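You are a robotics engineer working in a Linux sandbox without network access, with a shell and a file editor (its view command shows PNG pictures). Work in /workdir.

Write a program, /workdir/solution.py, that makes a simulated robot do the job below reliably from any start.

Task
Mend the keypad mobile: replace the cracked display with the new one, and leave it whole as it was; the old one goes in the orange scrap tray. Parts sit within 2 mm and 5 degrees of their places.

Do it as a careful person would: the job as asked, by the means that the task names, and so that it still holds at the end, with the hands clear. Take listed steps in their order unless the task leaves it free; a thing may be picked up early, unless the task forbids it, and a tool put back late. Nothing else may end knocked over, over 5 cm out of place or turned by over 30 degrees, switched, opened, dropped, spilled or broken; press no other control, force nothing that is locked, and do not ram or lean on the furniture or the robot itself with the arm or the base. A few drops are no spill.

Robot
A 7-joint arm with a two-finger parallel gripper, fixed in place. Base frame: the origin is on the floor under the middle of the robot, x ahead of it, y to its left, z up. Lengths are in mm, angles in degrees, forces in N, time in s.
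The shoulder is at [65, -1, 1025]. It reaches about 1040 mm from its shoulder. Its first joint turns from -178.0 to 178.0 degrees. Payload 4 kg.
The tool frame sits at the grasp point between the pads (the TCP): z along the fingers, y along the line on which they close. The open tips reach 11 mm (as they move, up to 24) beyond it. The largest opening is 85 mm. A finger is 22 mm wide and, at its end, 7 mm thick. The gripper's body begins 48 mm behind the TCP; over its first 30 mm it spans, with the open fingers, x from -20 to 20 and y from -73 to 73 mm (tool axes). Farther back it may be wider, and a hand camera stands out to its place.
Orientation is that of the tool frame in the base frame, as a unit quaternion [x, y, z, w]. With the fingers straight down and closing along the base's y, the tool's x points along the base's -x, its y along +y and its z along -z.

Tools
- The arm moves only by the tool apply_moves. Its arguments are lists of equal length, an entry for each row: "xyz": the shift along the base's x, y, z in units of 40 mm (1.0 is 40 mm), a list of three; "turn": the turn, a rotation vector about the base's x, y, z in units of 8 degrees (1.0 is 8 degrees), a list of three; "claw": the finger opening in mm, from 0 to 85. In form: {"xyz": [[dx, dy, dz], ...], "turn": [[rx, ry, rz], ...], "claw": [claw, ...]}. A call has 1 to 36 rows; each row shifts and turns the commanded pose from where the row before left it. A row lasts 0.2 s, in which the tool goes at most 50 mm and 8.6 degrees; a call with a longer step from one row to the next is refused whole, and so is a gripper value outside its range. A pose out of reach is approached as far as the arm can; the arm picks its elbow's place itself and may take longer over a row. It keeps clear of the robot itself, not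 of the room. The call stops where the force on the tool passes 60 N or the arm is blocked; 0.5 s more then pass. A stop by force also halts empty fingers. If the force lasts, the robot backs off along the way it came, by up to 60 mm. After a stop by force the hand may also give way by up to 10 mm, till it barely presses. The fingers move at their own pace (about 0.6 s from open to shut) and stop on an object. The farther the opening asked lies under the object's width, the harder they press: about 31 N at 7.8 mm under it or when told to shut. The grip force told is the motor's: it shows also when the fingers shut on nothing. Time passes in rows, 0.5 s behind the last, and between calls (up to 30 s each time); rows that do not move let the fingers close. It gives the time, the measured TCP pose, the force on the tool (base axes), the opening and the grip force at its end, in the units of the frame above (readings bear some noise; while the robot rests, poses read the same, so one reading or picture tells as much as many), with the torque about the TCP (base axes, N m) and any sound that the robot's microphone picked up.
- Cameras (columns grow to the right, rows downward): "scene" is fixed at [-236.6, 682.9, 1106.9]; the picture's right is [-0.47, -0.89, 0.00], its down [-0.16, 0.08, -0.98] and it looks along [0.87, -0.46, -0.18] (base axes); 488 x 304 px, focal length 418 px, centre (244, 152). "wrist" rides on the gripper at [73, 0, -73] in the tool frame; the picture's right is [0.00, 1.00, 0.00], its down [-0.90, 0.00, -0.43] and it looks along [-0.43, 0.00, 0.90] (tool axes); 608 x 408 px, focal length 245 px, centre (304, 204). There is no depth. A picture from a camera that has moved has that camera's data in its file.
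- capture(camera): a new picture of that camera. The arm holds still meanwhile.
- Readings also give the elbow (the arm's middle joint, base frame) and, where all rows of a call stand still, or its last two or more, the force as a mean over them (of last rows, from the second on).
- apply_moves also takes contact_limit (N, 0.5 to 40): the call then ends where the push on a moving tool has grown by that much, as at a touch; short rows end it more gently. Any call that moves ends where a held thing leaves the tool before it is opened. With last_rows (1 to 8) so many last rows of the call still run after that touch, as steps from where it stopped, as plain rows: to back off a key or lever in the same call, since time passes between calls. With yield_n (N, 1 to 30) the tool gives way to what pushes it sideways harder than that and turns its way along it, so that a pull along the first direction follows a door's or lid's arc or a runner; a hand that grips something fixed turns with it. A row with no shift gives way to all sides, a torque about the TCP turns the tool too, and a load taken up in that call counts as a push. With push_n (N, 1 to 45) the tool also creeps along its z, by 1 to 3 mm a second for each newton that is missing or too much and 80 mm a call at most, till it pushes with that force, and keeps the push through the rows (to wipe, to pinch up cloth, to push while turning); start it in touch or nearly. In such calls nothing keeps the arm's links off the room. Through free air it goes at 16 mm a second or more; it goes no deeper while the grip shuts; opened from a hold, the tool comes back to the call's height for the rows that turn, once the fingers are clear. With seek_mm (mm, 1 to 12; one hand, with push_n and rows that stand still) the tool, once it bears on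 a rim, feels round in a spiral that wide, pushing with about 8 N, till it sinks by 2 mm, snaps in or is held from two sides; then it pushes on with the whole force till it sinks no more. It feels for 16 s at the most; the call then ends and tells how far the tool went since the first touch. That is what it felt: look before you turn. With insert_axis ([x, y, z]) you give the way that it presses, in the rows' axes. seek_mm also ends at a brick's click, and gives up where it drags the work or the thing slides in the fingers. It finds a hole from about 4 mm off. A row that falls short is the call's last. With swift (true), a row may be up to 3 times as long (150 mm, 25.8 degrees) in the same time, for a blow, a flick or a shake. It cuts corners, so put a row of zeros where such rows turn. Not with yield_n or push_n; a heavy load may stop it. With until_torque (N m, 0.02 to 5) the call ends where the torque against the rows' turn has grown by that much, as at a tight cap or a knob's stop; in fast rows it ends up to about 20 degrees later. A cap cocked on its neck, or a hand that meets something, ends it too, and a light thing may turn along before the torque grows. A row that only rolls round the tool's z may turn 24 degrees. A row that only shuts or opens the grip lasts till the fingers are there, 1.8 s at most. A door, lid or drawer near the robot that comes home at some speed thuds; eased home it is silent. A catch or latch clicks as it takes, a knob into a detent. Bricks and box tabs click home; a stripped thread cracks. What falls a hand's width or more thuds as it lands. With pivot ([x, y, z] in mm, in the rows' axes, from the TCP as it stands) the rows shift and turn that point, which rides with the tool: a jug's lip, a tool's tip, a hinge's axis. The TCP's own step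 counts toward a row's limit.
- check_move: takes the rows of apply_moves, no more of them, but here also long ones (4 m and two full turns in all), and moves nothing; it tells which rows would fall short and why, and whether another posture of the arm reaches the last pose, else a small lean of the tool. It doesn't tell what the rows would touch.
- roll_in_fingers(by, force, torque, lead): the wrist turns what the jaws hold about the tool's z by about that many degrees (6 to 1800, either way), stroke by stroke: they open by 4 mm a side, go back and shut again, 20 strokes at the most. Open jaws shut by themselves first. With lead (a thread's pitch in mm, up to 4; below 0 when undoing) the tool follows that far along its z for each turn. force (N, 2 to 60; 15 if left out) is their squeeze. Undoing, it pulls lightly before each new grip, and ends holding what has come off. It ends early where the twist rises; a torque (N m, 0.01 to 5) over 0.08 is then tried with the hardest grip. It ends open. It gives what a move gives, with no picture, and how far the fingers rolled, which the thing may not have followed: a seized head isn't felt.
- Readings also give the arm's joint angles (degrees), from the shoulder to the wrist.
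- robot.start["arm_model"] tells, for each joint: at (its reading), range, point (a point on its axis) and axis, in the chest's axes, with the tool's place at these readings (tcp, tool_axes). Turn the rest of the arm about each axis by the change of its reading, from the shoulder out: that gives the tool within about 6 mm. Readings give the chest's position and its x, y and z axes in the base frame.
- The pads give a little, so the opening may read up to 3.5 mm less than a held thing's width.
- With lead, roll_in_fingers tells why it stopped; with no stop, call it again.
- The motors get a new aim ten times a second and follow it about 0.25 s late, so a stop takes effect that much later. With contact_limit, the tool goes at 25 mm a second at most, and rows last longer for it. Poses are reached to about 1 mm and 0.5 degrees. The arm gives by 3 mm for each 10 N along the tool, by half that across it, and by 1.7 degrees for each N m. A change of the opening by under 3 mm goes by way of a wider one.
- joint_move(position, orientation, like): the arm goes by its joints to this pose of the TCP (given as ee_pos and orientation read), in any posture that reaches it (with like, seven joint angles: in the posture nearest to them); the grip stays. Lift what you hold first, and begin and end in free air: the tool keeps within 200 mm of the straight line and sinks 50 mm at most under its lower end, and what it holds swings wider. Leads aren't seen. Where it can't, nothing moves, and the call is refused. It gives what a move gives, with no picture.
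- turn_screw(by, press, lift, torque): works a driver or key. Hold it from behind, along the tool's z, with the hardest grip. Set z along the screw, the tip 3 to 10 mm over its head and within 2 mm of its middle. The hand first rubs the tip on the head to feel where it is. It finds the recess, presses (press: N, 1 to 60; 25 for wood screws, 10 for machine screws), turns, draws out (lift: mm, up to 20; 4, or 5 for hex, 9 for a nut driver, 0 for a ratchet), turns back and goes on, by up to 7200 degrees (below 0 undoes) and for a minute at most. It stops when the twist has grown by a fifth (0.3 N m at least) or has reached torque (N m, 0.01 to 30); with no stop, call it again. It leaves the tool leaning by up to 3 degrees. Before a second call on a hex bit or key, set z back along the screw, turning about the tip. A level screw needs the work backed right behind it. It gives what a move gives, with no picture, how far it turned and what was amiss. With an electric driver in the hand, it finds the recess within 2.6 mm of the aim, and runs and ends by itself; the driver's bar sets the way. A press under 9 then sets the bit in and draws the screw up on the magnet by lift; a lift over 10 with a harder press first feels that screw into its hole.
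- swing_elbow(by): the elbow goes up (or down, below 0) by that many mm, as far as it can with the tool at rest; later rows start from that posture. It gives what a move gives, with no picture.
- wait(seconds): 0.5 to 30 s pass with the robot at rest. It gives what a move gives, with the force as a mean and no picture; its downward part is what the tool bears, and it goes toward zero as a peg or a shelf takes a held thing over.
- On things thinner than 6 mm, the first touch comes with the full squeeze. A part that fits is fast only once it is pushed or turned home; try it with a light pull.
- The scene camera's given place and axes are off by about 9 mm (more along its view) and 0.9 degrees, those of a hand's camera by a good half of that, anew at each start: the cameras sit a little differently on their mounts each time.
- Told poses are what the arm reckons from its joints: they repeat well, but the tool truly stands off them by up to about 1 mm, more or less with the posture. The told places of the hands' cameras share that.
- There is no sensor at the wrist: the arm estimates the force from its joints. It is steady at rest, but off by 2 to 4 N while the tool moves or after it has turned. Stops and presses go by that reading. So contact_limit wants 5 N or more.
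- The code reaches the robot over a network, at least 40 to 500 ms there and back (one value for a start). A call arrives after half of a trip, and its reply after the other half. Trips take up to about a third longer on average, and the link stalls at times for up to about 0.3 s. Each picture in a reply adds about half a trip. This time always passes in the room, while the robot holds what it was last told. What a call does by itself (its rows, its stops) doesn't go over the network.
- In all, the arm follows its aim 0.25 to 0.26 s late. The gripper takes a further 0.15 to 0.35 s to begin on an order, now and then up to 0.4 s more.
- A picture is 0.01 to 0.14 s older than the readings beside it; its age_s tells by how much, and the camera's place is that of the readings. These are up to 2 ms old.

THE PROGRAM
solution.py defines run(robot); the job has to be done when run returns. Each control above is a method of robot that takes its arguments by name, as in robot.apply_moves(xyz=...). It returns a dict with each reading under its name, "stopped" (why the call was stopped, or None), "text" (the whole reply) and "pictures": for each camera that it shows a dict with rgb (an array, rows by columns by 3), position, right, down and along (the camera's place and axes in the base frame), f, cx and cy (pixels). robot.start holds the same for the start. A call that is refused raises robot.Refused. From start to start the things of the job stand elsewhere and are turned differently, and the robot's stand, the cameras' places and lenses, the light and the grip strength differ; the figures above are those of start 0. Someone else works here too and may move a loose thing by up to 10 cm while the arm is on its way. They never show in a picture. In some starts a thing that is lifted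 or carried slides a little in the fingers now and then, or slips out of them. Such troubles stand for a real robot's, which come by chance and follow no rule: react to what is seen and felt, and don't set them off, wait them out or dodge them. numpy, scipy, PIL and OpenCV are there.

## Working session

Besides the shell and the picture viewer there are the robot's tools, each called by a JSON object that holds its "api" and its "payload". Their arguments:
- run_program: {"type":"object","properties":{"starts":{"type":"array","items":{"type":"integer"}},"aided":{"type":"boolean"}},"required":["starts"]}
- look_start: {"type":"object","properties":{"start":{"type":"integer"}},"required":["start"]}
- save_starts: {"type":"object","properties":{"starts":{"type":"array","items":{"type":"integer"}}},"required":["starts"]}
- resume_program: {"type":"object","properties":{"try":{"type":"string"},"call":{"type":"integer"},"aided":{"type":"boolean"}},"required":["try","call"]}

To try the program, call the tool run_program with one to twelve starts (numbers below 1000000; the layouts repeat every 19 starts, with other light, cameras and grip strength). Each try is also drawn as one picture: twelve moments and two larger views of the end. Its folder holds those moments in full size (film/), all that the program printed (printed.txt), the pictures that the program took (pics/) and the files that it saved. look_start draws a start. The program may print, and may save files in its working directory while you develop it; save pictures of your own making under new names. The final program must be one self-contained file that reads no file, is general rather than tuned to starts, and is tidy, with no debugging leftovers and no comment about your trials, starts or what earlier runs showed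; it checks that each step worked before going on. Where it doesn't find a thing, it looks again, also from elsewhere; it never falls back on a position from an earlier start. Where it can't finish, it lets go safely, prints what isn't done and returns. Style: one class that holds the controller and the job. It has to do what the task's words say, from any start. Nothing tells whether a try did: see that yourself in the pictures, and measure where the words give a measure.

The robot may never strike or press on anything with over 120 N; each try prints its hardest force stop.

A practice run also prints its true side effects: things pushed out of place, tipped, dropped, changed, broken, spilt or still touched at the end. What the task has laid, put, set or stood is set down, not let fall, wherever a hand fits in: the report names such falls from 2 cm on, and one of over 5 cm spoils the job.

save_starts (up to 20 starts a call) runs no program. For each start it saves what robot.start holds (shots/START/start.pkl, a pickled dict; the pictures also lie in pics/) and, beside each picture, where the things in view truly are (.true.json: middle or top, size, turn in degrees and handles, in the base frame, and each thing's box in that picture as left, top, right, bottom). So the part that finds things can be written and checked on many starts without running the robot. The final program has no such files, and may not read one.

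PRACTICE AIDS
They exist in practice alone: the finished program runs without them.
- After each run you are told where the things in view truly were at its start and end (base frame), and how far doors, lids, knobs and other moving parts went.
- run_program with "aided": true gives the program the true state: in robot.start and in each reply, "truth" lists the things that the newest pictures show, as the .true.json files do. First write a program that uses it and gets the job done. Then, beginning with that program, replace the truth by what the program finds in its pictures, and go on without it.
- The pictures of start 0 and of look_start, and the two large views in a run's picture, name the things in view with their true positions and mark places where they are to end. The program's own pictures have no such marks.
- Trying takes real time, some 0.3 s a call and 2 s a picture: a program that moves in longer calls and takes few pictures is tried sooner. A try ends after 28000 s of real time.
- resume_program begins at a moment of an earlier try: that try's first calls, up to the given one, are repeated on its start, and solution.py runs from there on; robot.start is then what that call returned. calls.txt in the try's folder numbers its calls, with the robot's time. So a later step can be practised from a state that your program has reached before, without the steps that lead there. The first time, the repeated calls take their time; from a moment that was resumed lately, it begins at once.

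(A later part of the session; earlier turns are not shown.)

View /workdir/v/a.png

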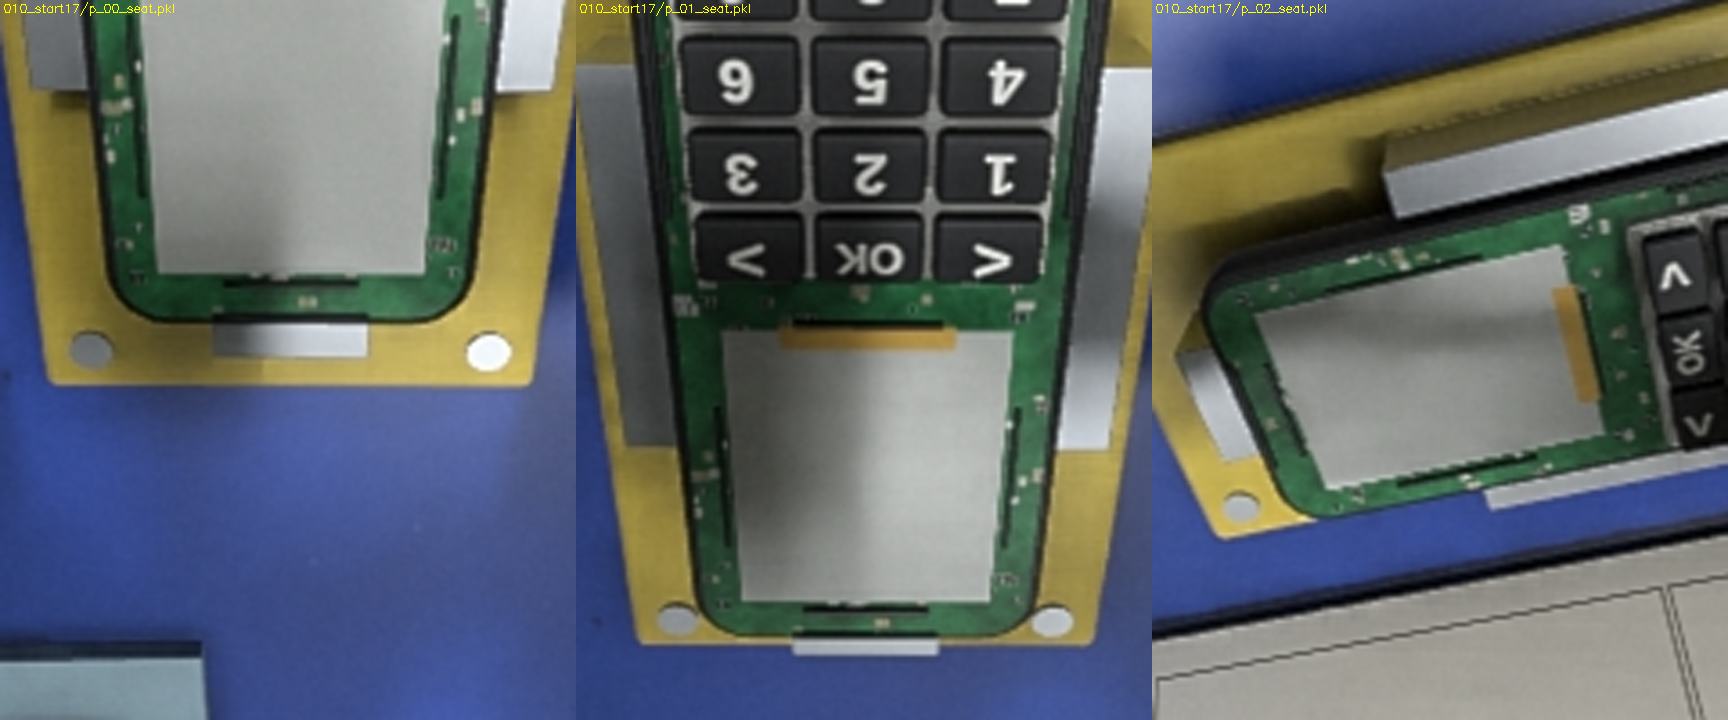

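```bash
cd /workdir; cat > dev/vis.py <<'EOF'
import numpy as np, cv2, pickle, glob
from scipy.spatial.transform import Rotation as Rot
from scipy.optimize import least_squares
U = np.array([1, -1, 0]) / 2**.5; V = np.array([1, 1, 0]) / 2**.5; Z = np.array([0, 0, 1.])
def exact(c):
    u = round((np.dot(c, U) - 30) / 50) * 50 + 30; v = round((np.dot(c, V) - 35) / 50) * 50 + 35
    return u * U + v * V + 800 * Z
def pose(p=(0,0,0), r=(0,0,0)):
    T = np.eye(4); T[:3,:3] = Rot.from_rotvec(r, degrees=True).as_matrix(); T[:3,3] = p; return T
def six(T): return np.r_[T[:3,3], Rot.from_matrix(T[:3,:3]).as_rotvec(degrees=True)]
inv = np.linalg.inv
def load(f):
    p = pickle.load(open(f,'rb')); T = np.eye(4)
    T[:3,:3] = Rot.from_matrix(np.array([p['right'], p['down'], p['along']]).T).as_matrix(); T[:3,3] = p['position']
    p['T'] = T; p['img'] = cv2.GaussianBlur(p['rgb'].astype(np.float32), (0,0), .6); p['name']=f
    return p
def proj(v, M, P, fs=1, k=0):
    q = P @ M[:3,:3].T + M[:3,3]; n = q[...,:2] / q[...,2:]
    n = n * (1 + k * (n**2).sum(-1, keepdims=True))
    return n * v['f'] * fs + [v['cx'] - .5, v['cy'] - .5]
def ortho(v, M, hx, hy, s):
    X, Y = np.meshgrid(np.arange(-hx*s, hx*s+1) / s, -np.arange(-hy*s, hy*s+1) / s)
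    q = proj(v, M, np.dstack([X, Y, 0*X])).astype(np.float32)
    return cv2.remap(v['rgb'], q[...,0], q[...,1], cv2.INTER_CUBIC)
def rect(x0, x1, hy, z, n=(24,12), m=3):
    xs = np.linspace(x0+m, x1-m, n[0]); ys = np.linspace(-hy+m, hy-m, n[1])
    P = [(x, s*hy, z) for s in (1,-1) for x in xs] + [(x, y, z) for x in (x0, x1) for y in ys]
    N = [(0, s, 0) for s in (1,-1) for x in xs] + [(s, 0, 0) for s in (-1, 1) for y in ys]
    return np.array(P), np.array(N, float)
def edges(v, M, P, N, W, reach):
    """W: colour weights, feature high inside"""
    q = proj(v, M, P); t = proj(v, M, P + np.cross(Z, N)) - q; t /= np.linalg.norm(t, axis=1)[:,None]
    n = t[:, ::-1] * [1,-1]; n *= np.sign(((proj(v, M, P + N) - q) * n).sum(1))[:,None]
    s = np.arange(-reach - .5, reach + .51, .25)
    G = (q[:,None] + s[None,:,None] * n[:,None])
    prof = sum(cv2.remap(v['img'], *(G + a * t[:,None]).astype(np.float32).transpose(2,0,1), cv2.INTER_CUBIC, borderMode=cv2.BORDER_REPLICATE) for a in (-1,0,1)) / 3
    g = ((prof[:, :-4] - prof[:, 4:]) * W[:,None]).sum(-1); s = s[2:-2]
    i = g.argmax(1); r = np.arange(len(P)); ok = (i > 0) & (i < len(s) - 1); i = np.clip(i, 1, len(s) - 2)
    a, b, c = g[r, i-1], g[r, i], g[r, i+1]
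    d = s[i] + .25 * np.clip((a - c) / np.minimum(2 * (a - 2*b + c), -1e-6), -1, 1)
    return q + d[:,None] * n, n, ok & (b > 4) & (q[:,0]>3)&(q[:,0]<604)&(q[:,1]>3)&(q[:,1]<404)
def centre(d):
    import json
    s = int(d.split('start')[1]) % 19
    for c in ('scene','wrist'):
        for t in json.load(open(f'/workdir/shots/{s}/pics/000_{c}.true.json'))['things']:
            if t['name']=='keypad phone': return exact(t['centre'])
EOF
cat > dev/fit1.py <<'EOF'
from vis import *
np.set_printoptions(precision=2, suppress=True, linewidth=200)
RED=np.array([1,-1,0.]); YEL=np.array([.5,.5,-1])
def model(d):
    parts=[(rect(-d[0],d[0],d[1],0,(40,12),9),RED),(rect(d[2],d[3],d[4],0,(16,12)),-RED),(rect(d[5],d[6],d[7],0,(14,10)),-RED),(rect(-d[8],d[8],d[9],d[10],(40,20),4),YEL)]
    return np.vstack([p[0][0] for p in parts]),np.vstack([p[0][1] for p in parts]),np.vstack([np.tile(p[1],(len(p[0][0]),1)) for p in parts])
out={}
for run in ['007_start3','008_start4','008_start9','008_start17','008_start2']:
    vs=[load(f) for f in sorted(glob.glob(f'../runs/{run}/p_0[0-6]*.pkl'))]
    Tp=pose(centre(run)+29.7*Z,(0,0,-45))
    d0=np.array([55.7,23.2,-49.5,-5.5,17.5,10,46,14,76,37,-24])
    x=np.zeros(6+6+2+len(d0))
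    for it,reach in enumerate([12,8,5,3,2.5,2,2]):
        P,N,W=model(d0+x[14:])
        Ms=lambda x:[inv(v['T']@pose(x[:3],x[3:6]))@Tp@pose(x[6:9],x[9:12]) for v in vs]
        obs=[edges(v,M,P,N,W,reach) for v,M in zip(vs,Ms(x))]
        sig=np.r_[[10]*3,[2]*3,5,5,.1,.1,.1,1,[1e-5 if it<4 else .05]*2,[.01 if it<1 else 5]*len(d0)]
        def res(x):
            P=model(d0+x[14:])[0]
            return np.concatenate([(((proj(v,M,P,1+x[12],x[13])-o)*n).sum(1))[ok] for v,M,(o,n,ok) in zip(vs,Ms(x),obs)]+[x/sig])
        r=res(x); 
        for k in range(4):
            w=1/np.sqrt(1+(res(x)/(reach/5))**2); w[-len(x):]=1
            x=least_squares(lambda x:res(x)*w,x,max_nfev=3,x_scale='jac').x
    r=res(x)[:-len(x)]
    print(run,'cam',x[:6],'ph',x[6:12],'f,k %',x[12:14]*100,'med',np.median(abs(r)),len(r));print('   ',d0+x[14:])
    out[run]=x
pickle.dump(out,open('cal.pkl','wb'))
EOF
cd dev; time python3 fit1.py
```

```text
007_start3 cam [ 0.24 -3.31  4.24 -0.15  0.15 -0.28] ph [-0.42  0.04  0.    0.11 -0.02  0.19] f,k % [1.16 0.23] med 0.1780168423039895 2157
    [ 55.97  23.41 -49.34  -4.51  18.3    8.97  46.3   15.34  77.85  37.84 -23.16]
008_start4 cam [-1.42 -3.44 -6.36 -0.32  0.05  0.2 ] ph [-0.24 -0.8  -0.    0.08  0.01  0.1 ] f,k % [0.9 0.1] med 0.17730985336330463 2203
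    [ 55.74  23.37 -49.23  -4.31  18.25   8.87  46.23  15.32  77.69  37.75 -23.13]
008_start9 cam [-1.39  1.19  9.52  0.28 -0.13 -0.28] ph [-0.13 -0.06  0.    0.16 -0.   -0.  ] f,k % [ 0.71 -0.1 ] med 0.22825163231515014 2213
    [ 55.93  23.29 -49.05  -4.56  18.14   9.22  46.16  15.21  77.82  37.83 -23.1 ]
008_start17 cam [ 0.05 -0.68  1.67  0.56 -0.08  0.1 ] ph [ 0.02 -0.03 -0.    0.02 -0.04 -0.18] f,k % [ 0.08 -0.26] med 0.17572154357743439 2219
    [ 56.11  23.46 -49.4   -4.65  18.28   8.91  46.39  15.35  78.2   37.97 -23.13]
008_start2 cam [-0.95  1.95 -4.18 -0.04  0.59 -0.28] ph [-0.49 -0.09 -0.    0.1   0.02  0.14] f,k % [0.67 0.05] med 0.21462738876754892 2185
    [ 55.65  23.31 -48.92  -4.39  18.15   9.11  46.14  15.23  77.51  37.72 -22.86]
real	0m9.408s
user	0m17.930s
sys	0m0.136s
```

```bash
cd /workdir/dev; sed -e 's/\[1e-5 if it<4 else .05\]\*2/[1e-5]*2/; s/d0=np.array.*/d0=np.array([55.95,23.4,-49.25,-4.5,18.25,9,46.3,15.3,77.9,37.9,-23.1])/; s/\.01 if it<1 else 5/.001/' fit1.py > fit2.py; python3 fit2.py | grep cam; cat > o1.py <<'EOF'
from vis import *
cal=pickle.load(open('cal.pkl','rb'))
rows=[]
for run in ['007_start3','008_start17']:
    x=cal[run]; Tp=pose(centre(run)+29.7*Z,(0,0,-45))@pose(x[6:9],x[9:12]); I=[]
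    for n,u,v_,z in [(10,26,0,28),(14,26,0,27.3),(13,-250,-20,2.8),(17,299,-5,7.2)]:
        v=load(glob.glob(f'../runs/{run}/p_{n}*')[0])
        im=ortho(v,inv(v['T']@pose(x[:3],x[3:6]))@Tp@pose((u,v_,z-29.7)),30,25,8)
        for a in range(0,481,40):
            for b in range(0,401,40): cv2.circle(im,(a,b),1,(255,0,255),-1)
        I.append(im)
    rows.append(np.hstack(I))
cv2.imwrite('../v/a.png',np.vstack(rows)[:,:,::-1])
EOF
python3 o1.py
```

```text
007_start3 cam [ 0.65 -3.5   5.92 -0.21 -0.01 -0.26] ph [-0.45  0.03  0.    0.05 -0.18  0.11] f,k % [0. 0.] med 0.20969507320657954 2205
008_start4 cam [-1.   -3.74 -5.29 -0.42 -0.1   0.19] ph [-0.21 -0.79  0.    0.04 -0.11  0.05] f,k % [0. 0.] med 0.21533633457637705 2199
008_start9 cam [-1.14  1.01 10.24  0.22 -0.24 -0.26] ph [-0.1  -0.07  0.    0.13 -0.08 -0.05] f,k % [0. 0.] med 0.25899186717448175 2210
008_start17 cam [ 0.01 -0.58  2.05  0.6  -0.07  0.12] ph [-0.08 -0.05 -0.    0.03 -0.08 -0.19] f,k % [ 0. -0.] med 0.17976250160705165 2220
008_start2 cam [-0.6   1.63 -3.74 -0.14  0.46 -0.3 ] ph [-0.4  -0.06 -0.    0.06 -0.04  0.12] f,k % [0. 0.] med 0.2297803078423602 2203
```

View /workdir/v/a.png

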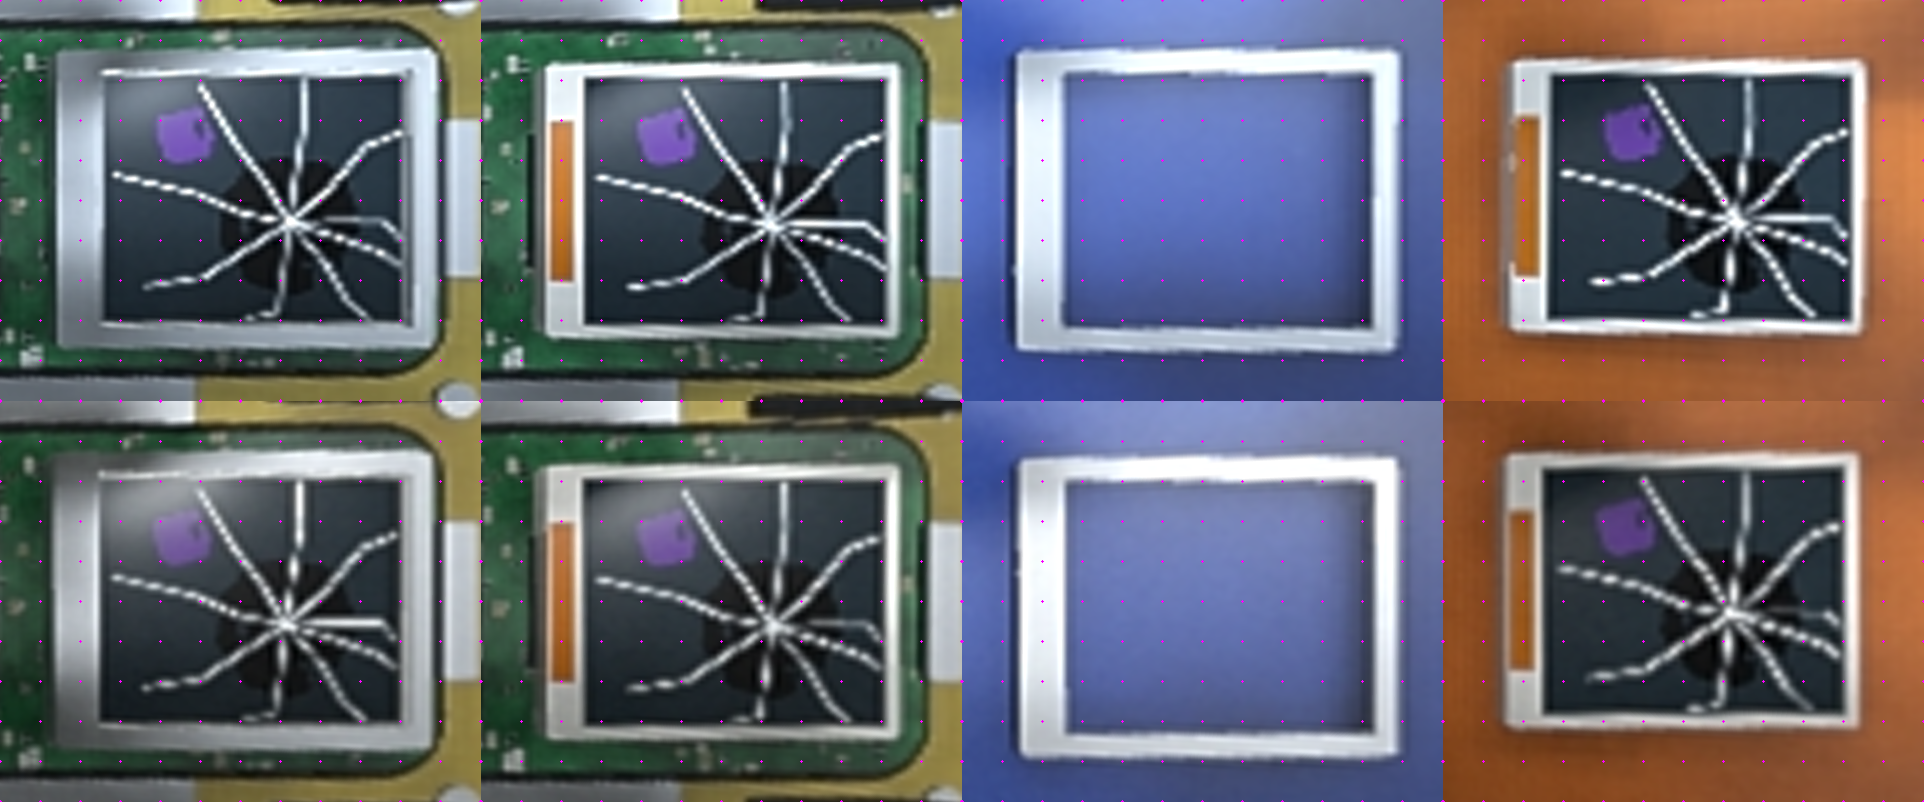

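```bash
cd /workdir; cat > dev/main.py <<'EOF'
"""Replace the cracked display of a keypad phone.

The front cover and the steel frame are pulled off and laid on the bench, the
cracked display goes into the scrap tray, the new one into its seat, and frame
and cover are snapped back on. Things are found by fitting their outlines to
the wrist camera's pictures; that camera is first calibrated on the phone.

Poses are 4 x 4 matrices in mm. A thing's frame lies in the middle of its top
face, with x towards the phone's earpiece and z up.
"""
from types import SimpleNamespace

import cv2
import numpy as np
from numpy.linalg import inv, norm
from scipy.spatial.transform import Rotation

# Weights of R, G and B whose sum is higher inside an outline than outside it.
RED, NOT_RED = (1, -1, 0), (-1, 1, 0)
YELLOW, ORANGE = (0.5, 0.5, -1), (1, 0, -1)
DARK, ANY_COLOUR = (-0.4, -0.4, -0.2), (0, 0, 0)

# An outline is a list of rectangles: x from, x to, half width, z, corner, colour.
COVER_OUTLINE = [(-55.9, 55.9, 23.4, 0, 9, RED),
                 (-49.2, -4.5, 18.2, 0, 3, NOT_RED),
                 (9.0, 46.3, 15.3, 0, 3, NOT_RED)]
DISPLAY_OUTLINE = [(-22.0, 22.0, 17.0, 0, 2, ANY_COLOUR),
                   (-17.0, 20.4, 15.4, 0, 2, DARK),
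                   (-21.3, -18.4, 10.0, 0, 2, ORANGE)]
OUTLINES = {
    "phone": COVER_OUTLINE + [(-77.9, 77.9, 37.9, -23.1, 4, YELLOW)],
    "cover": COVER_OUTLINE,
    "frame": [(-23.5, 23.5, 18.5, 0, 2, ANY_COLOUR), (-17.5, 20.9, 15.9, 0, 2, ANY_COLOUR)],
    "cracked display": DISPLAY_OUTLINE,
    "new display": DISPLAY_OUTLINE,
    "tray": [(-49.5, 49.5, 39.5, 0, 10, ORANGE)],
}
SIZES = {"cover": (112, 47, 5.6), "frame": (47, 37, 2.8), "cracked display": (44, 34, 3.2),
         "new display": (44, 34, 3.2), "tray": (100, 80, 22)}
# Where a part's top face sits in the phone: along the phone, and over the bench.
SEATS = {"cover": (0, 29.6), "frame": (26, 27.8), "cracked display": (26, 27.2),
         "new display": (26, 27.2)}
# Heights over the bench.
TRAY_FLOOR, PLATE, REST, BOARD, KEYS = 4.0, 6.3, 13.0, 24.0, 31.0
CARRY, HOVER = 38.0, 68.0

FINGERS_DOWN = np.diag([-1.0, 1.0, -1.0, 1.0])
SHOULDER = np.array([60.0, 0.0, 1025.0])
WRIST_TO_TCP, WRIST_REACH = 310.0, 726.0

# How far a fit may stray from its guess: x, y, z in mm and the turns in degrees.
LYING = (20, 20, 0.02, 0.02, 0.02, 20)
LEVEL = (20, 20, 20, 0.02, 0.02, 20)
FREE = (20, 20, 10, 15, 15, 20)
GRIPPED = (10, 1, 0.15, 0.3, 0.7, 1)
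SLID = (10, 1, 5, 2, 15, 2)


def pose(shift=(0, 0, 0), turn=(0, 0, 0)):
    matrix = np.eye(4)
    matrix[:3, :3] = cv2.Rodrigues(np.radians(np.array(turn, float)))[0]
    matrix[:3, 3] = shift
    return matrix


def turn_of(matrix):
    return Rotation.from_matrix(matrix[:3, :3]).as_rotvec(degrees=True)


def yaw_of(matrix):
    return np.degrees(np.arctan2(matrix[1, 0], matrix[0, 0]))


def tilt_of(matrix):
    return np.degrees(np.arccos(min(1.0, abs(matrix[2, 2]))))


def raised(matrix, by):
    return pose((0, 0, by)) @ matrix


def levelled(matrix, z):
    return pose((*matrix[:2, 3], z), (0, 0, yaw_of(matrix)))


def tip_length(opening):
    """How far the fingertips reach beyond the TCP; they swing on 57.5 mm links."""
    return np.sqrt(57.5 ** 2 - (opening / 2 - 5.5) ** 2) - 33.0


def outline_points(name, spacing=2.0):
    """Points along a thing's outline, with their outward normals and colours."""
    rows = []
    for x0, x1, half, z, corner, colour in OUTLINES[name]:
        along = np.linspace(x0 + corner, x1 - corner, max(0, int((x1 - x0 - 2 * corner) / spacing)))
        across = np.linspace(corner - half, half - corner, int(2 * (half - corner) / spacing))
        for side, end in ((-1, x0), (1, x1)):
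            rows += [(x, side * half, z, 0, side, 0, *colour) for x in along]
            rows += [(end, y, z, side, 0, 0, *colour) for y in across]
    return np.hsplit(np.array(rows, float), 3)


def robust_solve(misfit, values, spread, scale):
    """Gauss-Newton steps on pixel errors, with outliers damped and the values drawn to zero."""
    prior = np.diag(1 / np.square(spread, dtype=float))
    errors = misfit(values)
    slope = np.array([(misfit(values + step) - errors) / 1e-4
                      for step in 1e-4 * np.eye(len(values))])
    change = np.zeros(len(values))
    for _ in range(6):
        weighted = slope / (1 + ((errors + change @ slope) / scale) ** 2)
        change = -np.linalg.solve(weighted @ slope.T + prior, weighted @ errors + prior @ values)
    return values + change


class PhoneRepair:
    """The arm's controller, its sight and the repair. A step that fails raises RuntimeError."""

    def __init__(self, robot):
        self.robot = robot
        self.reply = robot.start
        self.aim = self.tool            # the commanded pose of the TCP
        self.claw = 85.0                # the commanded opening
        self.snaps = 0                  # how many catches were heard to take
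        self.camera_error = np.zeros(7)  # shift, turn and zoom of the wrist camera
        self.bench = None               # frame on the bench under the phone's middle
        self.places = {}                # where each thing was last seen or left
        self.held = None                # the name of the part in the fingers
        self.in_hand = None             # and its pose in the tool frame

    # ------------------------------------------------------------------ the job

    def run(self):
        steps = [("find the phone", self.find_phone),
                 ("calibrate the camera", self.calibrate),
                 ("find the new display and the tray", self.find_supplies),
                 ("take the cover off", lambda: self.transfer("cover", self.lay_aside)),
                 ("take the frame off", lambda: self.transfer("frame", self.lay_aside)),
                 ("scrap the cracked display", lambda: self.transfer("cracked display", self.scrap)),
                 ("fit the new display", lambda: self.transfer("new display", self.lay_in_seat)),
                 ("snap the frame on", lambda: self.transfer("frame", self.snap_on)),
                 ("snap the cover on", lambda: self.transfer("cover", self.snap_on))]
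        for index, (_, step) in enumerate(steps):
            try:
                step()
            except (RuntimeError, self.robot.Refused) as trouble:
                left = ", ".join(title for title, _ in steps[index:])
                print(f"Stopped: {trouble}. Not done: {left}.")
                break
        else:
            print("The display is replaced and the phone is closed.")
        self.withdraw()

    def transfer(self, name, put):
        """Pick a part up wherever it lies and put it away, until that has worked."""
        for _ in range(10):
            if self.pick(name) and put(name):
                return
        raise RuntimeError(f"the {name} could not be brought to its place")

    def withdraw(self):
        """Set down what is still held and lift the hand clear."""
        if self.bench is None:
            return
        if self.held:
            self.touch(80)
            self.release()
        self.rise(130)

    # --------------------------------------------------------------- setting up

    def find_phone(self):
        """Look round from high up, beginning where the arm stands."""
        x, y = self.aim[:2, 3] - SHOULDER[:2]
        first = np.degrees(np.arctan2(y, x))
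        self.move(raised(self.aim, 1130 - self.aim[2, 3]), claw=85)
        for swing in (0, 35, -35, 70, -70, 18, -18, 105, -105):
            bearing = np.clip(first + swing, -150, 150)
            lookout = pose(SHOULDER, (0, 0, bearing)) @ pose((470, 0, 105), (0, 0, -35)) @ FINGERS_DOWN
            self.change_posture(lookout, [bearing, 20, 0, 70, 0, 90, 145])
            phone = self.spot_phone(self.look())
            if phone is not None:
                self.move(phone @ pose((30, -50, 170)) @ FINGERS_DOWN)
                phone = self.spot_phone(self.look())
            if phone is not None:
                self.bench = raised(phone, -SEATS["cover"][1])
                return
            self.move(raised(self.aim, 1130 - self.aim[2, 3]))
        raise RuntimeError("the phone is nowhere to be seen")

    def spot_phone(self, view):
        """The red patch that fits the cover and its yellow holder; its size tells its distance."""
        red, green, blue = view.image.transpose(2, 0, 1)
        mask = (red > 1.4 * green + 8) & (red > 1.25 * blue) & (red - green > 1.5 * (green - blue))
        mask = cv2.morphologyEx(mask.astype(np.uint8), cv2.MORPH_CLOSE, np.ones((5, 5), np.uint8))
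        camera = self.camera(view)
        fits = []
        for contour in cv2.findContours(mask, cv2.RETR_EXTERNAL, cv2.CHAIN_APPROX_NONE)[0]:
            rays = np.c_[(contour[:, 0] - view.centre) / view.f, np.ones(len(contour))] @ camera[:3, :3].T
            if len(contour) < 60 or rays[:, 2].max() > -0.2:
                continue
            middle, sides, yaw = cv2.minAreaRect((-rays[:, :2] / rays[:, 2:]).astype(np.float32))
            yaw += 90 * (sides[1] > sides[0])
            for length in (106, 109, 112):
                centre = camera[:3, 3] + np.array([*middle, -1]) * length / max(sides)
                fits += [self.fit(view, "phone", pose(centre, (0, 0, yaw + flip)), LEVEL, 5)
                         for flip in (0, 180)]
        best = max(fits, key=lambda fit: fit.score, default=None)
        return levelled(best.pose, best.pose[2, 3]) if best and best.score > 0.6 else None

    def calibrate(self):
        """Measure the bench's height by touch, and the camera's error and the phone's place by sight."""
        views = []
        for shift, yaw in (((0, -25, 125), 0), ((0, 0, 80), 65), ((0, 0, 80), 30),
                           ((-20, -5, 75), -35), ((35, 0, 70), 5), ((0, 0, 65), -4)):
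            self.move(self.bench @ pose(shift, (0, 0, yaw)) @ FINGERS_DOWN)
            views.append(self.look())
        self.adjust(views, 0.01)
        self.move(raised(self.free_spot("cover"), HOVER) @ FINGERS_DOWN, claw=40)
        self.move(raised(self.aim, -20))
        if not self.touch(50):
            raise RuntimeError("the bench was not felt where it was seen")
        felt = self.tool[2, 3] - tip_length(self.reply["width"]) - self.bench[2, 3]
        self.bench = raised(self.bench, felt)
        self.camera_error[:3] += felt * views[0].told[2, :3]
        self.rise(HOVER)
        if self.adjust(views, 10) < 0.6:
            raise RuntimeError("the pictures of the phone do not agree")
        self.places = {name: self.seat(name) for name in ("cover", "frame", "cracked display")}

    def adjust(self, views, trust_in_height):
        """Fit the camera's error and the phone's pose to all views; gives the share of edges that fit."""
        points, normals, colours = outline_points("phone")
        guess = self.seat("cover")
        values = np.r_[self.camera_error, np.zeros(6)]
        spread = [6, 6, 10, 1, 1, 1, 0.004, 20, 20, 0.1 / trust_in_height, 0.05, 0.05, 5]

        def misfit(values):
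            self.camera_error = values[:7]
            phone = guess @ pose(values[7:10], values[10:])
            return np.concatenate([self.edge_errors(view, phone, points, seen)
                                   for view, seen in zip(views, edges)])

        for reach in (12, 8, 5, 3, 2, 2):
            phone = guess @ pose(values[7:10], values[10:])
            edges = [self.find_edges(view, phone, points, normals, colours, reach) for view in views]
            values = robust_solve(misfit, values, spread, reach / 4)
            errors = misfit(values)
        phone = guess @ pose(values[7:10], values[10:])
        self.bench = levelled(phone, phone[2, 3] - SEATS["cover"][1])
        return np.sum(abs(errors) < 0.8) / (len(views) * len(points))

    def find_supplies(self):
        """Make sure of the new display and the tray before the phone is opened."""
        for name in ("new display", "tray"):
            self.places[name] = self.places.get("new display", self.bench) @ pose((130, 0, 0))
            self.search(name)

    def seat(self, name):
        along, height = SEATS[name]
        return self.bench @ pose((along, 0, height))

    # ----------------------------------------------------------- handling parts

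    def pick(self, name):
        """Grip a part by its long sides and lift it; tells whether it came along."""
        _, width, thickness = SIZES[name]
        place = self.locate(name)
        clipped = name in ("cover", "frame") and self.is_seated(name, place)
        bottom = place[2, 3] - thickness - self.bench[2, 3]
        # The rounded tips hold a thin part only if they reach down to its underside.
        if name == "cover":
            depth = thickness - (1.0 if clipped else -0.5)
        elif abs(bottom - REST) < 1:
            depth = thickness + 0.8
        else:
            depth = thickness + (2.3 if clipped else 1.5)
        grasp = place @ pose((0, 0, tip_length(width) - depth)) @ FINGERS_DOWN
        self.travel(grasp, claw=width + 7)
        self.descend(raised(grasp, 2.5), tolerance=0.6)
        self.move(raised(self.aim, grasp[2, 3] - self.tool[2, 3]))
        if self.tool[2, 3] > grasp[2, 3] + 3:
            return False
        self.grip(width - 4.5)
        if abs(self.reply["width"] - width) > 1.5:
            self.grip(width + 7)
            return False
        if clipped:
            self.grip(width - 12)
        self.held, self.in_hand = name, inv(self.tool) @ place
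        self.in_hand = pose((self.in_hand[0, 3], 0, self.in_hand[2, 3])) @ FINGERS_DOWN
        self.move(raised(self.aim, 7), step=1.5)
        self.rise(CARRY + tip_length(width))
        return self.check_hold()

    def check_hold(self):
        """Whether the part is still in the fingers; measures anew how it sits there."""
        if not self.holding():
            return False
        view = self.look()
        expected = view.tool @ self.in_hand
        best = self.fit(view, self.held, expected, GRIPPED, 3)
        others = [self.fit(view, self.held, expected @ pose((slide, 0, 0), (0, pitch, 0)), SLID, 4)
                  for slide in range(-12, 13, 3) for pitch in (-16, -8, 0, 8, 16)]
        other = max(others, key=lambda fit: fit.score)
        if other.score > best.score + 0.12:
            best = other
        self.in_hand = inv(view.tool) @ best.pose
        return True

    def holding(self):
        """Whether the fingers still feel the part; if not, it is looked for under the hand."""
        if self.held and self.reply["width"] < self.claw + 1.5:
            self.places[self.held] = self.tool @ self.in_hand
            self.held = None
        return self.held is not None

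    def release(self):
        self.places[self.held] = self.tool @ self.in_hand
        self.held = None
        self.grip(self.reply["width"] + 6)
        self.move(raised(self.aim, 10), step=3)

    def carry(self, place):
        """Bring the held part over a place, low over the bench; tells whether it arrived."""
        target = place @ inv(self.in_hand)
        self.travel(target, CARRY + tip_length(self.reply["width"]), step=20)
        return self.check_hold()

    def set_down(self, place):
        if not self.carry(place):
            return False
        self.descend(raised(place, 3) @ inv(self.in_hand), tolerance=3)
        self.touch(10)
        if not self.holding():
            return False
        self.release()
        return True

    def lay_aside(self, name):
        return self.set_down(raised(self.spots[name], SIZES[name][2]))

    def scrap(self, name):
        tray = self.places["tray"]
        return self.set_down(pose((*tray[:2, 3], self.bench[2, 3] + TRAY_FLOOR + SIZES[name][2]),
                                  (0, 0, yaw_of(self.bench))))

    def lay_in_seat(self, name):
        """Lay the display between the ribs on the board."""
        seat = self.seat(name)
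        if not self.carry(seat):
            return False
        self.descend(raised(seat, 2.2) @ inv(self.in_hand), tolerance=0.25)
        if not self.holding():
            return False
        self.release()
        return self.is_seated(name, self.locate(name))

    def snap_on(self, name):
        """Press the frame or the cover home until its catch is heard."""
        seat = self.seat(name)
        if not self.carry(seat):
            return False
        snaps = self.snaps
        self.descend(raised(seat, 3) @ inv(self.in_hand), tolerance=0.25)
        self.move(raised(self.aim, -6), step=1)
        for radius in (0.8, 1.4, 2.0):
            if self.snaps == snaps:
                self.wiggle(radius)
        if self.holding():
            self.release()
        return self.is_seated(name, self.locate(name)) and self.snaps > snaps

    def is_seated(self, name, place):
        offset = inv(self.seat(name)) @ place
        return abs(offset[:2, 3]).max() < 0.9 and abs(offset[2, 3]) < 1.5 and norm(turn_of(offset)) < 3

    # ------------------------------------------------------------ finding things

    def locate(self, name):
        """Hover over a thing and measure its pose; search if it is not where it was left."""
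        for _ in range(4):
            place = self.places[name]
            self.travel(levelled(place, 0) @ FINGERS_DOWN, claw=60)
            found = self.detect(self.look(), name, place, 25)
            if found is None:
                self.search(name)
                continue
            self.places[name] = found
            if norm(found[:2, 3] - place[:2, 3]) < 10:
                return found
        raise RuntimeError(f"the {name} cannot be made out")

    def search(self, name):
        """Look for a thing from several places round where it was last known."""
        centre = pose((*self.places[name][:2, 3], self.bench[2, 3]), (0, 0, yaw_of(self.bench)))
        for along in (0, -90, 90, -180, 180, -300):
            spot = centre @ pose((along, 0, 0))
            self.travel(spot @ pose((0, -20, 0)) @ FINGERS_DOWN, 125, claw=85)
            found = self.detect(self.look(), name, spot, 130)
            if found is not None:
                self.places[name] = found
                return
        raise RuntimeError(f"the {name} is nowhere to be seen")

    def detect(self, view, name, near, radius):
        """The pose of a thing that lies within a radius of a place, or None."""
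        levels = (0,) if name == "tray" else (0, TRAY_FLOOR, REST, BOARD, KEYS)
        fits = []
        for level in levels:
            top = SEATS[name][1] if level == BOARD else level + SIZES[name][2]
            plane = pose((*near[:2, 3], self.bench[2, 3] + top))
            for guess in self.match(view, name, plane, radius):
                fit = self.fit(view, name, guess, LYING, 3)
                if fit.score > 0.55 and self.looks_like(view, name, fit.pose):
                    fits.append(fit)
        return max(fits, key=lambda fit: fit.score).pose if fits else None

    def match(self, view, name, plane, radius):
        """The poses in a plane at which the picture's edges best follow a thing's outline."""
        points, normals, _ = outline_points(name, 5.0)
        margin = int(norm(points, axis=1).max()) + 2
        image = self.top_view(view, plane, radius + margin, radius + margin)
        dy, dx = np.gradient(image, axis=(0, 1))
        total = (dx ** 2 + dy ** 2).sum(2) + 40
        layers = [cv2.GaussianBlur(cv2.dilate(
            (((dx * np.cos(a) + dy * np.sin(a)) ** 2).sum(2) / total).astype(np.float32) ** 3,
            np.ones((2, 2))), (3, 3), 0) for a in np.arange(18) * np.pi / 18]
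        size = 2 * radius + 1
        guesses = []
        for yaw in range(0, 360, 4):
            turn = pose(turn=(0, 0, yaw))[:2, :3]
            cells = np.rint(points @ turn.T).astype(int) + margin
            bearings = np.degrees(np.arctan2(normals[:, 1], normals[:, 0])) + yaw
            votes = sum(layers[round(bearing / 10) % 18][y:y + size, x:x + size]
                        for (x, y), bearing in zip(cells, bearings))
            for _ in range(3):
                _, best, _, (x, y) = cv2.minMaxLoc(votes)
                guesses.append((best, x - radius, y - radius, yaw))
                cv2.circle(votes, (x, y), 15, 0, -1)
        kept = []
        for _, x, y, yaw in sorted(guesses, reverse=True):
            if len(kept) < 12 and all(np.hypot(x - a, y - b) > 4 or 12 < abs(yaw - c) < 348 for a, b, c in kept):
                kept.append((x, y, yaw))
        return [plane @ pose((x, y, 0), (0, 0, yaw)) for x, y, yaw in kept]

    def looks_like(self, view, name, place):
        """Tell the frame and the two displays apart, by the orange flex and by the cracks."""
        if name in ("cover", "tray"):
            return True
        red, _, blue = np.median(self.top_view(view, place @ pose((-19.9, 0, 0)), 0, 7), axis=(0, 1))
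        has_flex = red > 1.5 * blue
        if name == "frame":
            return not has_flex
        glass = self.top_view(view, place @ pose((1.7, 0, 0)), 15, 12).mean(2)
        lines = cv2.morphologyEx(glass, cv2.MORPH_TOPHAT, np.ones((5, 5)))
        cracked = np.percentile(lines, 85) > 0.08 * red
        return has_flex and cracked == (name == "cracked display")

    def free_spot(self, name):
        """A bare piece of bench beside the phone's keypad end, with room for a part and the fingers."""
        self.spots = {"cover": self.bench @ pose((-150, -20, 0)), "frame": self.bench @ pose((-245, -45, 0))}
        return self.spots[name]

    # --------------------------------------------------------------------- sight

    def look(self):
        picture = self.robot.capture(camera="wrist")["pictures"]["wrist"]
        told = pose(picture["position"])
        axes = np.array([picture["right"], picture["down"], picture["along"]]).T
        told[:3, :3] = Rotation.from_matrix(axes).as_matrix()
        image = cv2.GaussianBlur(np.asarray(picture["rgb"], np.float32), (0, 0), 0.6)
        return SimpleNamespace(image=image, told=told, tool=self.tool, f=picture["f"],
                               centre=np.array([picture["cx"], picture["cy"]]) - 0.5)

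    def camera(self, view):
        return view.told @ pose(self.camera_error[:3], self.camera_error[3:6])

    def project(self, view, frame, points):
        """The pixels at which points, given in a frame, appear."""
        relative = inv(self.camera(view)) @ frame
        seen = points @ relative[:3, :3].T + relative[:3, 3]
        focal = view.f * (1 + self.camera_error[6])
        return seen[..., :2] / np.maximum(seen[..., 2:], 1) * focal + view.centre

    @staticmethod
    def sample(view, pixels):
        return cv2.remap(view.image, pixels.astype(np.float32), None, cv2.INTER_CUBIC,
                         borderMode=cv2.BORDER_REPLICATE)

    def top_view(self, view, plane, half_x, half_y):
        """The picture laid onto a plane, at one pixel per mm."""
        x, y = np.meshgrid(np.arange(-half_x, half_x + 1), np.arange(-half_y, half_y + 1))
        return self.sample(view, self.project(view, plane, np.dstack([x, y, 0 * x])))

    def find_edges(self, view, place, points, normals, colours, reach):
        """The sharpest colour step within reach (in pixels) across each outline point."""
        pixels = self.project(view, place, points)
        along = self.project(view, place, points + np.cross((0, 0, 1), normals)) - pixels
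        along /= norm(along, axis=1, keepdims=True) + 1e-9
        outward = along[:, ::-1] * (-1, 1)
        offsets = np.arange(-reach - 0.5, reach + 0.51, 0.25)
        line = pixels[:, None] + offsets[:, None] * outward[:, None]
        profile = sum(self.sample(view, line + side * along[:, None]) for side in (-1, 0, 1)) / 3
        drop = profile[:, :-4] - profile[:, 4:]
        step = np.where(colours.any(1)[:, None], (drop * colours[:, None]).sum(2), norm(drop, axis=2))
        before, here, after = step[:, :-2], step[:, 1:-1], step[:, 2:]
        offsets = offsets[3:-3]
        peaks = here * ((here >= before) & (here > after) & (here > 5))
        best = np.arange(len(points)), (peaks / (1 + (2 * offsets / reach) ** 2)).argmax(1)
        bend = np.minimum(before - 2 * here + after, -1e-6)
        offset = offsets[best[1]] + 0.25 * np.clip(((before - after) / (2 * bend))[best], -1, 1)
        return SimpleNamespace(pixels=pixels + offset[:, None] * outward, outward=outward,
                               found=peaks[best] > 0)

    def edge_errors(self, view, place, points, edges):
        return ((self.project(view, place, points) - edges.pixels) * edges.outward).sum(1)[edges.found]

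    def fit(self, view, name, guess, spread, reach):
        """Draw a thing's outline onto the picture's edges; the score is the share that fits."""
        points, normals, colours = outline_points(name)

        def misfit(values):
            return self.edge_errors(view, guess @ pose(values[:3], values[3:]), points, edges)

        values = np.zeros(6)
        for span in (reach, (reach + 2) / 2, 2, 1.5):
            place = guess @ pose(values[:3], values[3:])
            edges = self.find_edges(view, place, points, normals, colours, span)
            values = robust_solve(misfit, values, spread, span / 3)
        score = np.exp(-(misfit(values) / 0.8) ** 2).sum() / len(points)
        return SimpleNamespace(pose=guess @ pose(values[:3], values[3:]), score=score)

    # -------------------------------------------------------------------- motion

    @property
    def tool(self):
        """The measured pose of the TCP."""
        matrix = pose(self.reply["ee_pos"])
        matrix[:3, :3] = Rotation.from_quat(self.reply["orientation"]).as_matrix()
        return matrix

    def send(self, shifts, turn=(0, 0, 0), **options):
        """Run rows of shifts (mm), each with the same turn; tells whether all of them ran."""
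        self.reply = self.robot.apply_moves(
            xyz=(np.array(shifts) / 40).tolist(), turn=[(np.array(turn) / 8).tolist()] * len(shifts),
            claw=[float(self.claw)] * len(shifts), **options)
        self.snaps += self.reply["text"].count("snap")
        if self.reply["stopped"] or "out of reach" in self.reply["text"]:
            self.aim = self.tool
            return False
        return True

    def move(self, target, claw=None, step=40.0, **options):
        """Go straight to a pose; tells whether nothing stopped the arm."""
        self.claw = self.claw if claw is None else claw
        shift, turn = target[:3, 3] - self.aim[:3, 3], turn_of(target @ inv(self.aim))
        rows = int(max(norm(shift) / step, norm(turn) / 8)) + 1
        for done in range(0, rows, 36):
            if not self.send([shift / rows] * min(36, rows - done), turn / rows, **options):
                return False
        self.aim = target
        return True

    def change_posture(self, target, like):
        try:
            self.reply = self.robot.joint_move(
                position=target[:3, 3].tolist(), like=[float(angle) for angle in like],
                orientation=Rotation.from_matrix(target[:3, :3]).as_quat().tolist())
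            self.aim = target
        except self.robot.Refused:
            self.move(target)

    def grip(self, opening):
        self.claw = min(85.0, opening)
        self.send(np.zeros((2, 3)))

    @staticmethod
    def within_reach(target):
        """The pose, leaning towards the robot as much as the stretched arm needs."""
        outward = (target[:3, 3] - SHOULDER) * (1, 1, 0)
        axis = np.cross(outward, (0, 0, 1)) / norm(outward)
        leaning = target.copy()
        for lean in range(40):
            leaning[:3, :3] = pose(turn=lean * axis)[:3, :3] @ target[:3, :3]
            if norm(leaning[:3, 3] - WRIST_TO_TCP * leaning[:3, 2] - SHOULDER) < WRIST_REACH:
                break
        return leaning

    def rise(self, height):
        lift = self.bench[2, 3] + height - self.aim[2, 3]
        if lift > 1:
            self.move(self.within_reach(raised(self.aim, lift)), step=10 if self.held else 30)

    def travel(self, target, height=HOVER, claw=None, step=40.0):
        """Go to a height over a pose, never crossing lower than the hover height or that one."""
        target = self.within_reach(raised(target, self.bench[2, 3] + height - target[2, 3]))
        self.rise(min(height, HOVER))
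        return self.move(target, claw, step)

    def descend(self, target, tolerance):
        """Go down to a pose in stages, taking out the error that the joints' friction leaves."""
        target = self.within_reach(target)
        if not self.move(raised(target, 4), step=5, contact_limit=10):
            return
        for above in (2, 0, 0, 0, 0, 0, 0):
            error = raised(target, above)[:3, 3] - self.tool[:3, 3]
            twist = turn_of(target @ inv(self.tool))[2]
            if norm(error[:2]) < tolerance and abs(error[2]) < max(tolerance, 0.5) and not above:
                return
            corrected = pose(turn=(0, 0, 0.7 * twist)) @ self.aim
            corrected[:3, 3] = self.aim[:3, 3] + np.clip(error * (0.8, 0.8, 1), -3, 3)
            self.move(corrected)

    def touch(self, distance):
        """Sink until the hand bears on something; tells whether it does."""
        floor = self.aim[2, 3] - distance
        while self.aim[2, 3] > floor + 0.5:
            self.move(raised(self.aim, floor - self.aim[2, 3]), step=2, contact_limit=6)
            height = self.tool[2, 3]
            self.move(raised(self.aim, -1.5))
            if height - self.tool[2, 3] < 0.5:
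                return True
        return False

    def wiggle(self, radius):
        """Circle once round the commanded place."""
        ring = [(radius * np.cos(a), radius * np.sin(a), 0) for a in np.arange(9) * np.pi / 4]
        self.send(np.diff([(0, 0, 0), *ring, (0, 0, 0)], axis=0))


def run(robot):
    PhoneRepair(robot).run()
EOF
cat > dev/off.py <<'EOF'
import sys,pickle,glob,time
sys.path.insert(0,'/workdir/dev')
from main import *
from vis import centre
np.set_printoptions(precision=2, suppress=True, linewidth=200)
def six(T): return np.r_[T[:3,3],turn_of(T)]
class Fake:
    start={'ee_pos':[0,0,0],'orientation':[0,1,0,0]}
    def capture(s,camera): return {'pictures':{'wrist':s.pic}}
def mk(): return PhoneRepair(Fake())
def view(j,f):
    p=pickle.load(open(f,'rb')) if isinstance(f,str) else f
    j.robot.pic=p; j.reply=p
    if 'state' in p:
        for k,v in p['state'].items(): setattr(j,k,v)
    return j.look()
EOF
cat > dev/t1.py <<'EOF'
from off import *
j=mk()
for s in range(19):
    d=pickle.load(open(f'../shots/{s}/start.pkl','rb')); p=dict(d['pictures']['wrist'],ee_pos=d['ee_pos'],orientation=d['orientation'])
    r=j.spot_phone(view(j,p)); print(s, None if r is None else np.round(six(inv(pose(centre(f'start{s}')+[0,0,29.6],(0,0,-45)))@r)[[0,1,2,5]]),end='; ')
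print()
for run in ['007_start3','008_start4','008_start9','008_start17']:
    j=mk(); F=sorted(glob.glob(f'../runs/{run}/p_*.pkl'))
    vs=[view(j,f) for f in F]
    T=pose(centre(run),(0,0,-45))
    j.bench=raised(j.spot_phone(vs[0]),-29.6); print(run,six(inv(T)@j.bench))
    s=j.adjust(vs[1:7],.01); felt=800-j.bench[2,3]; j.bench=raised(j.bench,felt); j.camera_error[:3]+=felt*vs[1].told[2,:3]
    print(round(s,2),round(j.adjust(vs[1:7],10),2),six(inv(T)@j.bench),j.camera_error)
    for n,name in [(6,'cover'),(9,'cover'),(10,'frame'),(13,'frame'),(14,'cracked display'),(17,'cracked display'),(17,'tray'),(18,'new display'),(21,'new display')]:
        t=time.time(); r=j.detect(vs[n],name,vs[n].tool,25)
        print('  ',n,name,None if r is None else (six(inv(j.bench)@r)[[0,1,2,5]],round(j.fit(vs[n],name,r,LYING,2).score,2)),round(time.time()-t,1))
EOF
cd dev; python3 t1.py
```

```text
0 [ -4.  -2. -11.   0.]; 1 None; 2 [ 4. -6. -4.  0.]; 3 [ 2. -2. 11. -0.]; 4 [-5. -0.  0.  0.]; 5 [ 7. -0.  8.  1.]; 6 [ 3. -2.  4.  0.]; 7 [-2. -1.  9. -0.]; 8 [-8. -7.  5.  0.]; 9 [-11.  -6.  17.  -0.]; 10 [-7. -4. 11.  1.]; 11 [-7. -4.  3. -0.]; 12 [ 7. -4. 11.  0.]; 13 [-5.  5.  0.  0.]; 14 [-7. -7.  4.  0.]; 15 [ 0.  2. -2.  0.]; 16 [-7. -0. -1.  0.]; 17 [-10. -10.  17.   0.]; 18 [ -3. -13.   9.  -0.]; 
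007_start3 [-0.91 -0.56  8.08  0.    0.   -0.11]
0.93 0.93 [-0.44  0.05  0.    0.    0.    0.16] [ 0.29 -3.11  5.09 -0.05  0.13 -0.27  0.01]
   6 cover (array([ 0.09,  0.08, 29.6 ,  0.03]), np.float64(0.89)) 0.7
   9 cover (array([-149.94,  -19.67,    5.6 ,   -0.26]), np.float64(0.94)) 0.6
   10 frame (array([26.74,  0.28, 27.8 , -0.07]), np.float64(0.68)) 0.4
   13 frame (array([-250.07,  -19.73,    2.8 ,   -0.05]), np.float64(0.91)) 0.4
   14 cracked display (array([26.1 , -0.12, 27.2 , -0.06]), np.float64(0.87)) 0.4
   17 cracked display (array([300.07,  -4.76,   7.2 ,  -0.36]), np.float64(0.8)) 0.5
   17 tray None 0.1
   18 new display (array([162.38,  -5.38,  16.2 ,  24.46]), np.float64(0.82)) 0.5
   21 new display (array([26.14, -0.25, 27.2 , -0.2 ]), np.float64(0.81)) 0.5
008_start4 [ 2.74  0.71 -3.48  0.    0.    0.2 ]
0.94 0.94 [-0.24 -0.82 -0.    0.    0.    0.05] [-1.46 -3.46 -5.48 -0.3   0.05  0.24  0.  ]
   6 cover (array([-0.18, -0.1 , 29.6 ,  0.05]), np.float64(0.92)) 0.7
   9 cover (array([-149.99,  -18.61,    5.6 ,   -0.03]), np.float64(0.98)) 0.7
   10 frame (array([26.19,  0.22, 27.8 , -0.01]), np.float64(0.8)) 0.5
   13 frame (array([-250.18,  -18.77,    2.8 ,    0.29]), np.float64(0.94)) 0.4
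   14 cracked display (array([25.73,  0.25, 27.2 , -0.14]), np.float64(0.88)) 0.5
   17 cracked display (array([298.83,  -4.85,   7.2 ,  -0.02]), np.float64(0.91)) 0.5
   17 tray (array([ 298.93,   -4.63,   22.  , -179.86]), np.float64(0.66)) 0.1
   18 new display (array([157.72, -13.65,  16.2 ,  -6.04]), np.float64(0.87)) 0.4
   21 new display (array([26.05,  1.64, 27.2 ,  0.51]), np.float64(0.74)) 0.5
008_start9 [-4.19  2.42 10.47  0.    0.   -0.05]
0.9 0.9 [-0.13 -0.02  0.    0.    0.    0.03] [-1.29  1.13  9.53  0.28 -0.17 -0.33  0.01]
   6 cover (array([ 0.17, -0.07, 29.6 ,  0.01]), np.float64(0.79)) 0.7
   9 cover (array([-149.51,  -20.23,    5.6 ,    0.  ]), np.float64(0.84)) 0.6
   10 frame (array([52.18,  1.54,  6.8 , 89.94]), np.float64(0.61)) 0.4
   13 frame (array([-249.91,  -19.82,    2.8 ,   -0.08]), np.float64(0.84)) 0.4
   14 cracked display (array([26.09, -0.05, 27.2 , -0.1 ]), np.float64(0.74)) 0.5
   17 cracked display (array([299.05,  -5.19,   7.2 ,   0.05]), np.float64(0.71)) 0.4
   17 tray None 0.1
   18 new display (array([158.35, -38.43,  16.2 ,  11.12]), np.float64(0.67)) 0.4
   21 new display (array([25.77,  0.27, 27.2 ,  0.28]), np.float64(0.75)) 0.4
008_start17 [ 2.27 -0.05  3.78  0.    0.    0.15]
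0.94 0.94 [-0.09 -0.03 -0.    0.    0.   -0.17] [-0.07 -0.47  1.68  0.65 -0.03  0.12  0.  ]
   6 cover (array([-0.11, -0.16, 29.6 , -0.01]), np.float64(0.88)) 0.6
   9 cover (array([-150.52,  -19.59,    5.6 ,    0.05]), np.float64(0.94)) 0.6
   10 frame (array([26.21,  0.18, 27.8 ,  0.13]), np.float64(0.65)) 0.4
   13 frame (array([-249.54,  -20.63,    2.8 ,    0.08]), np.float64(0.93)) 0.4
   14 cracked display (array([26.1 , -0.13, 27.2 , -0.08]), np.float64(0.9)) 0.4
   17 cracked display (array([298.89,  -3.73,   7.2 ,   0.08]), np.float64(0.88)) 0.4
   17 tray None 0.1
   18 new display (array([186.35, -49.6 ,  16.2 ,   2.04]), np.float64(0.86)) 0.4
   21 new display (array([25.76,  0.  , 27.2 , -0.34]), np.float64(0.88)) 0.4
```

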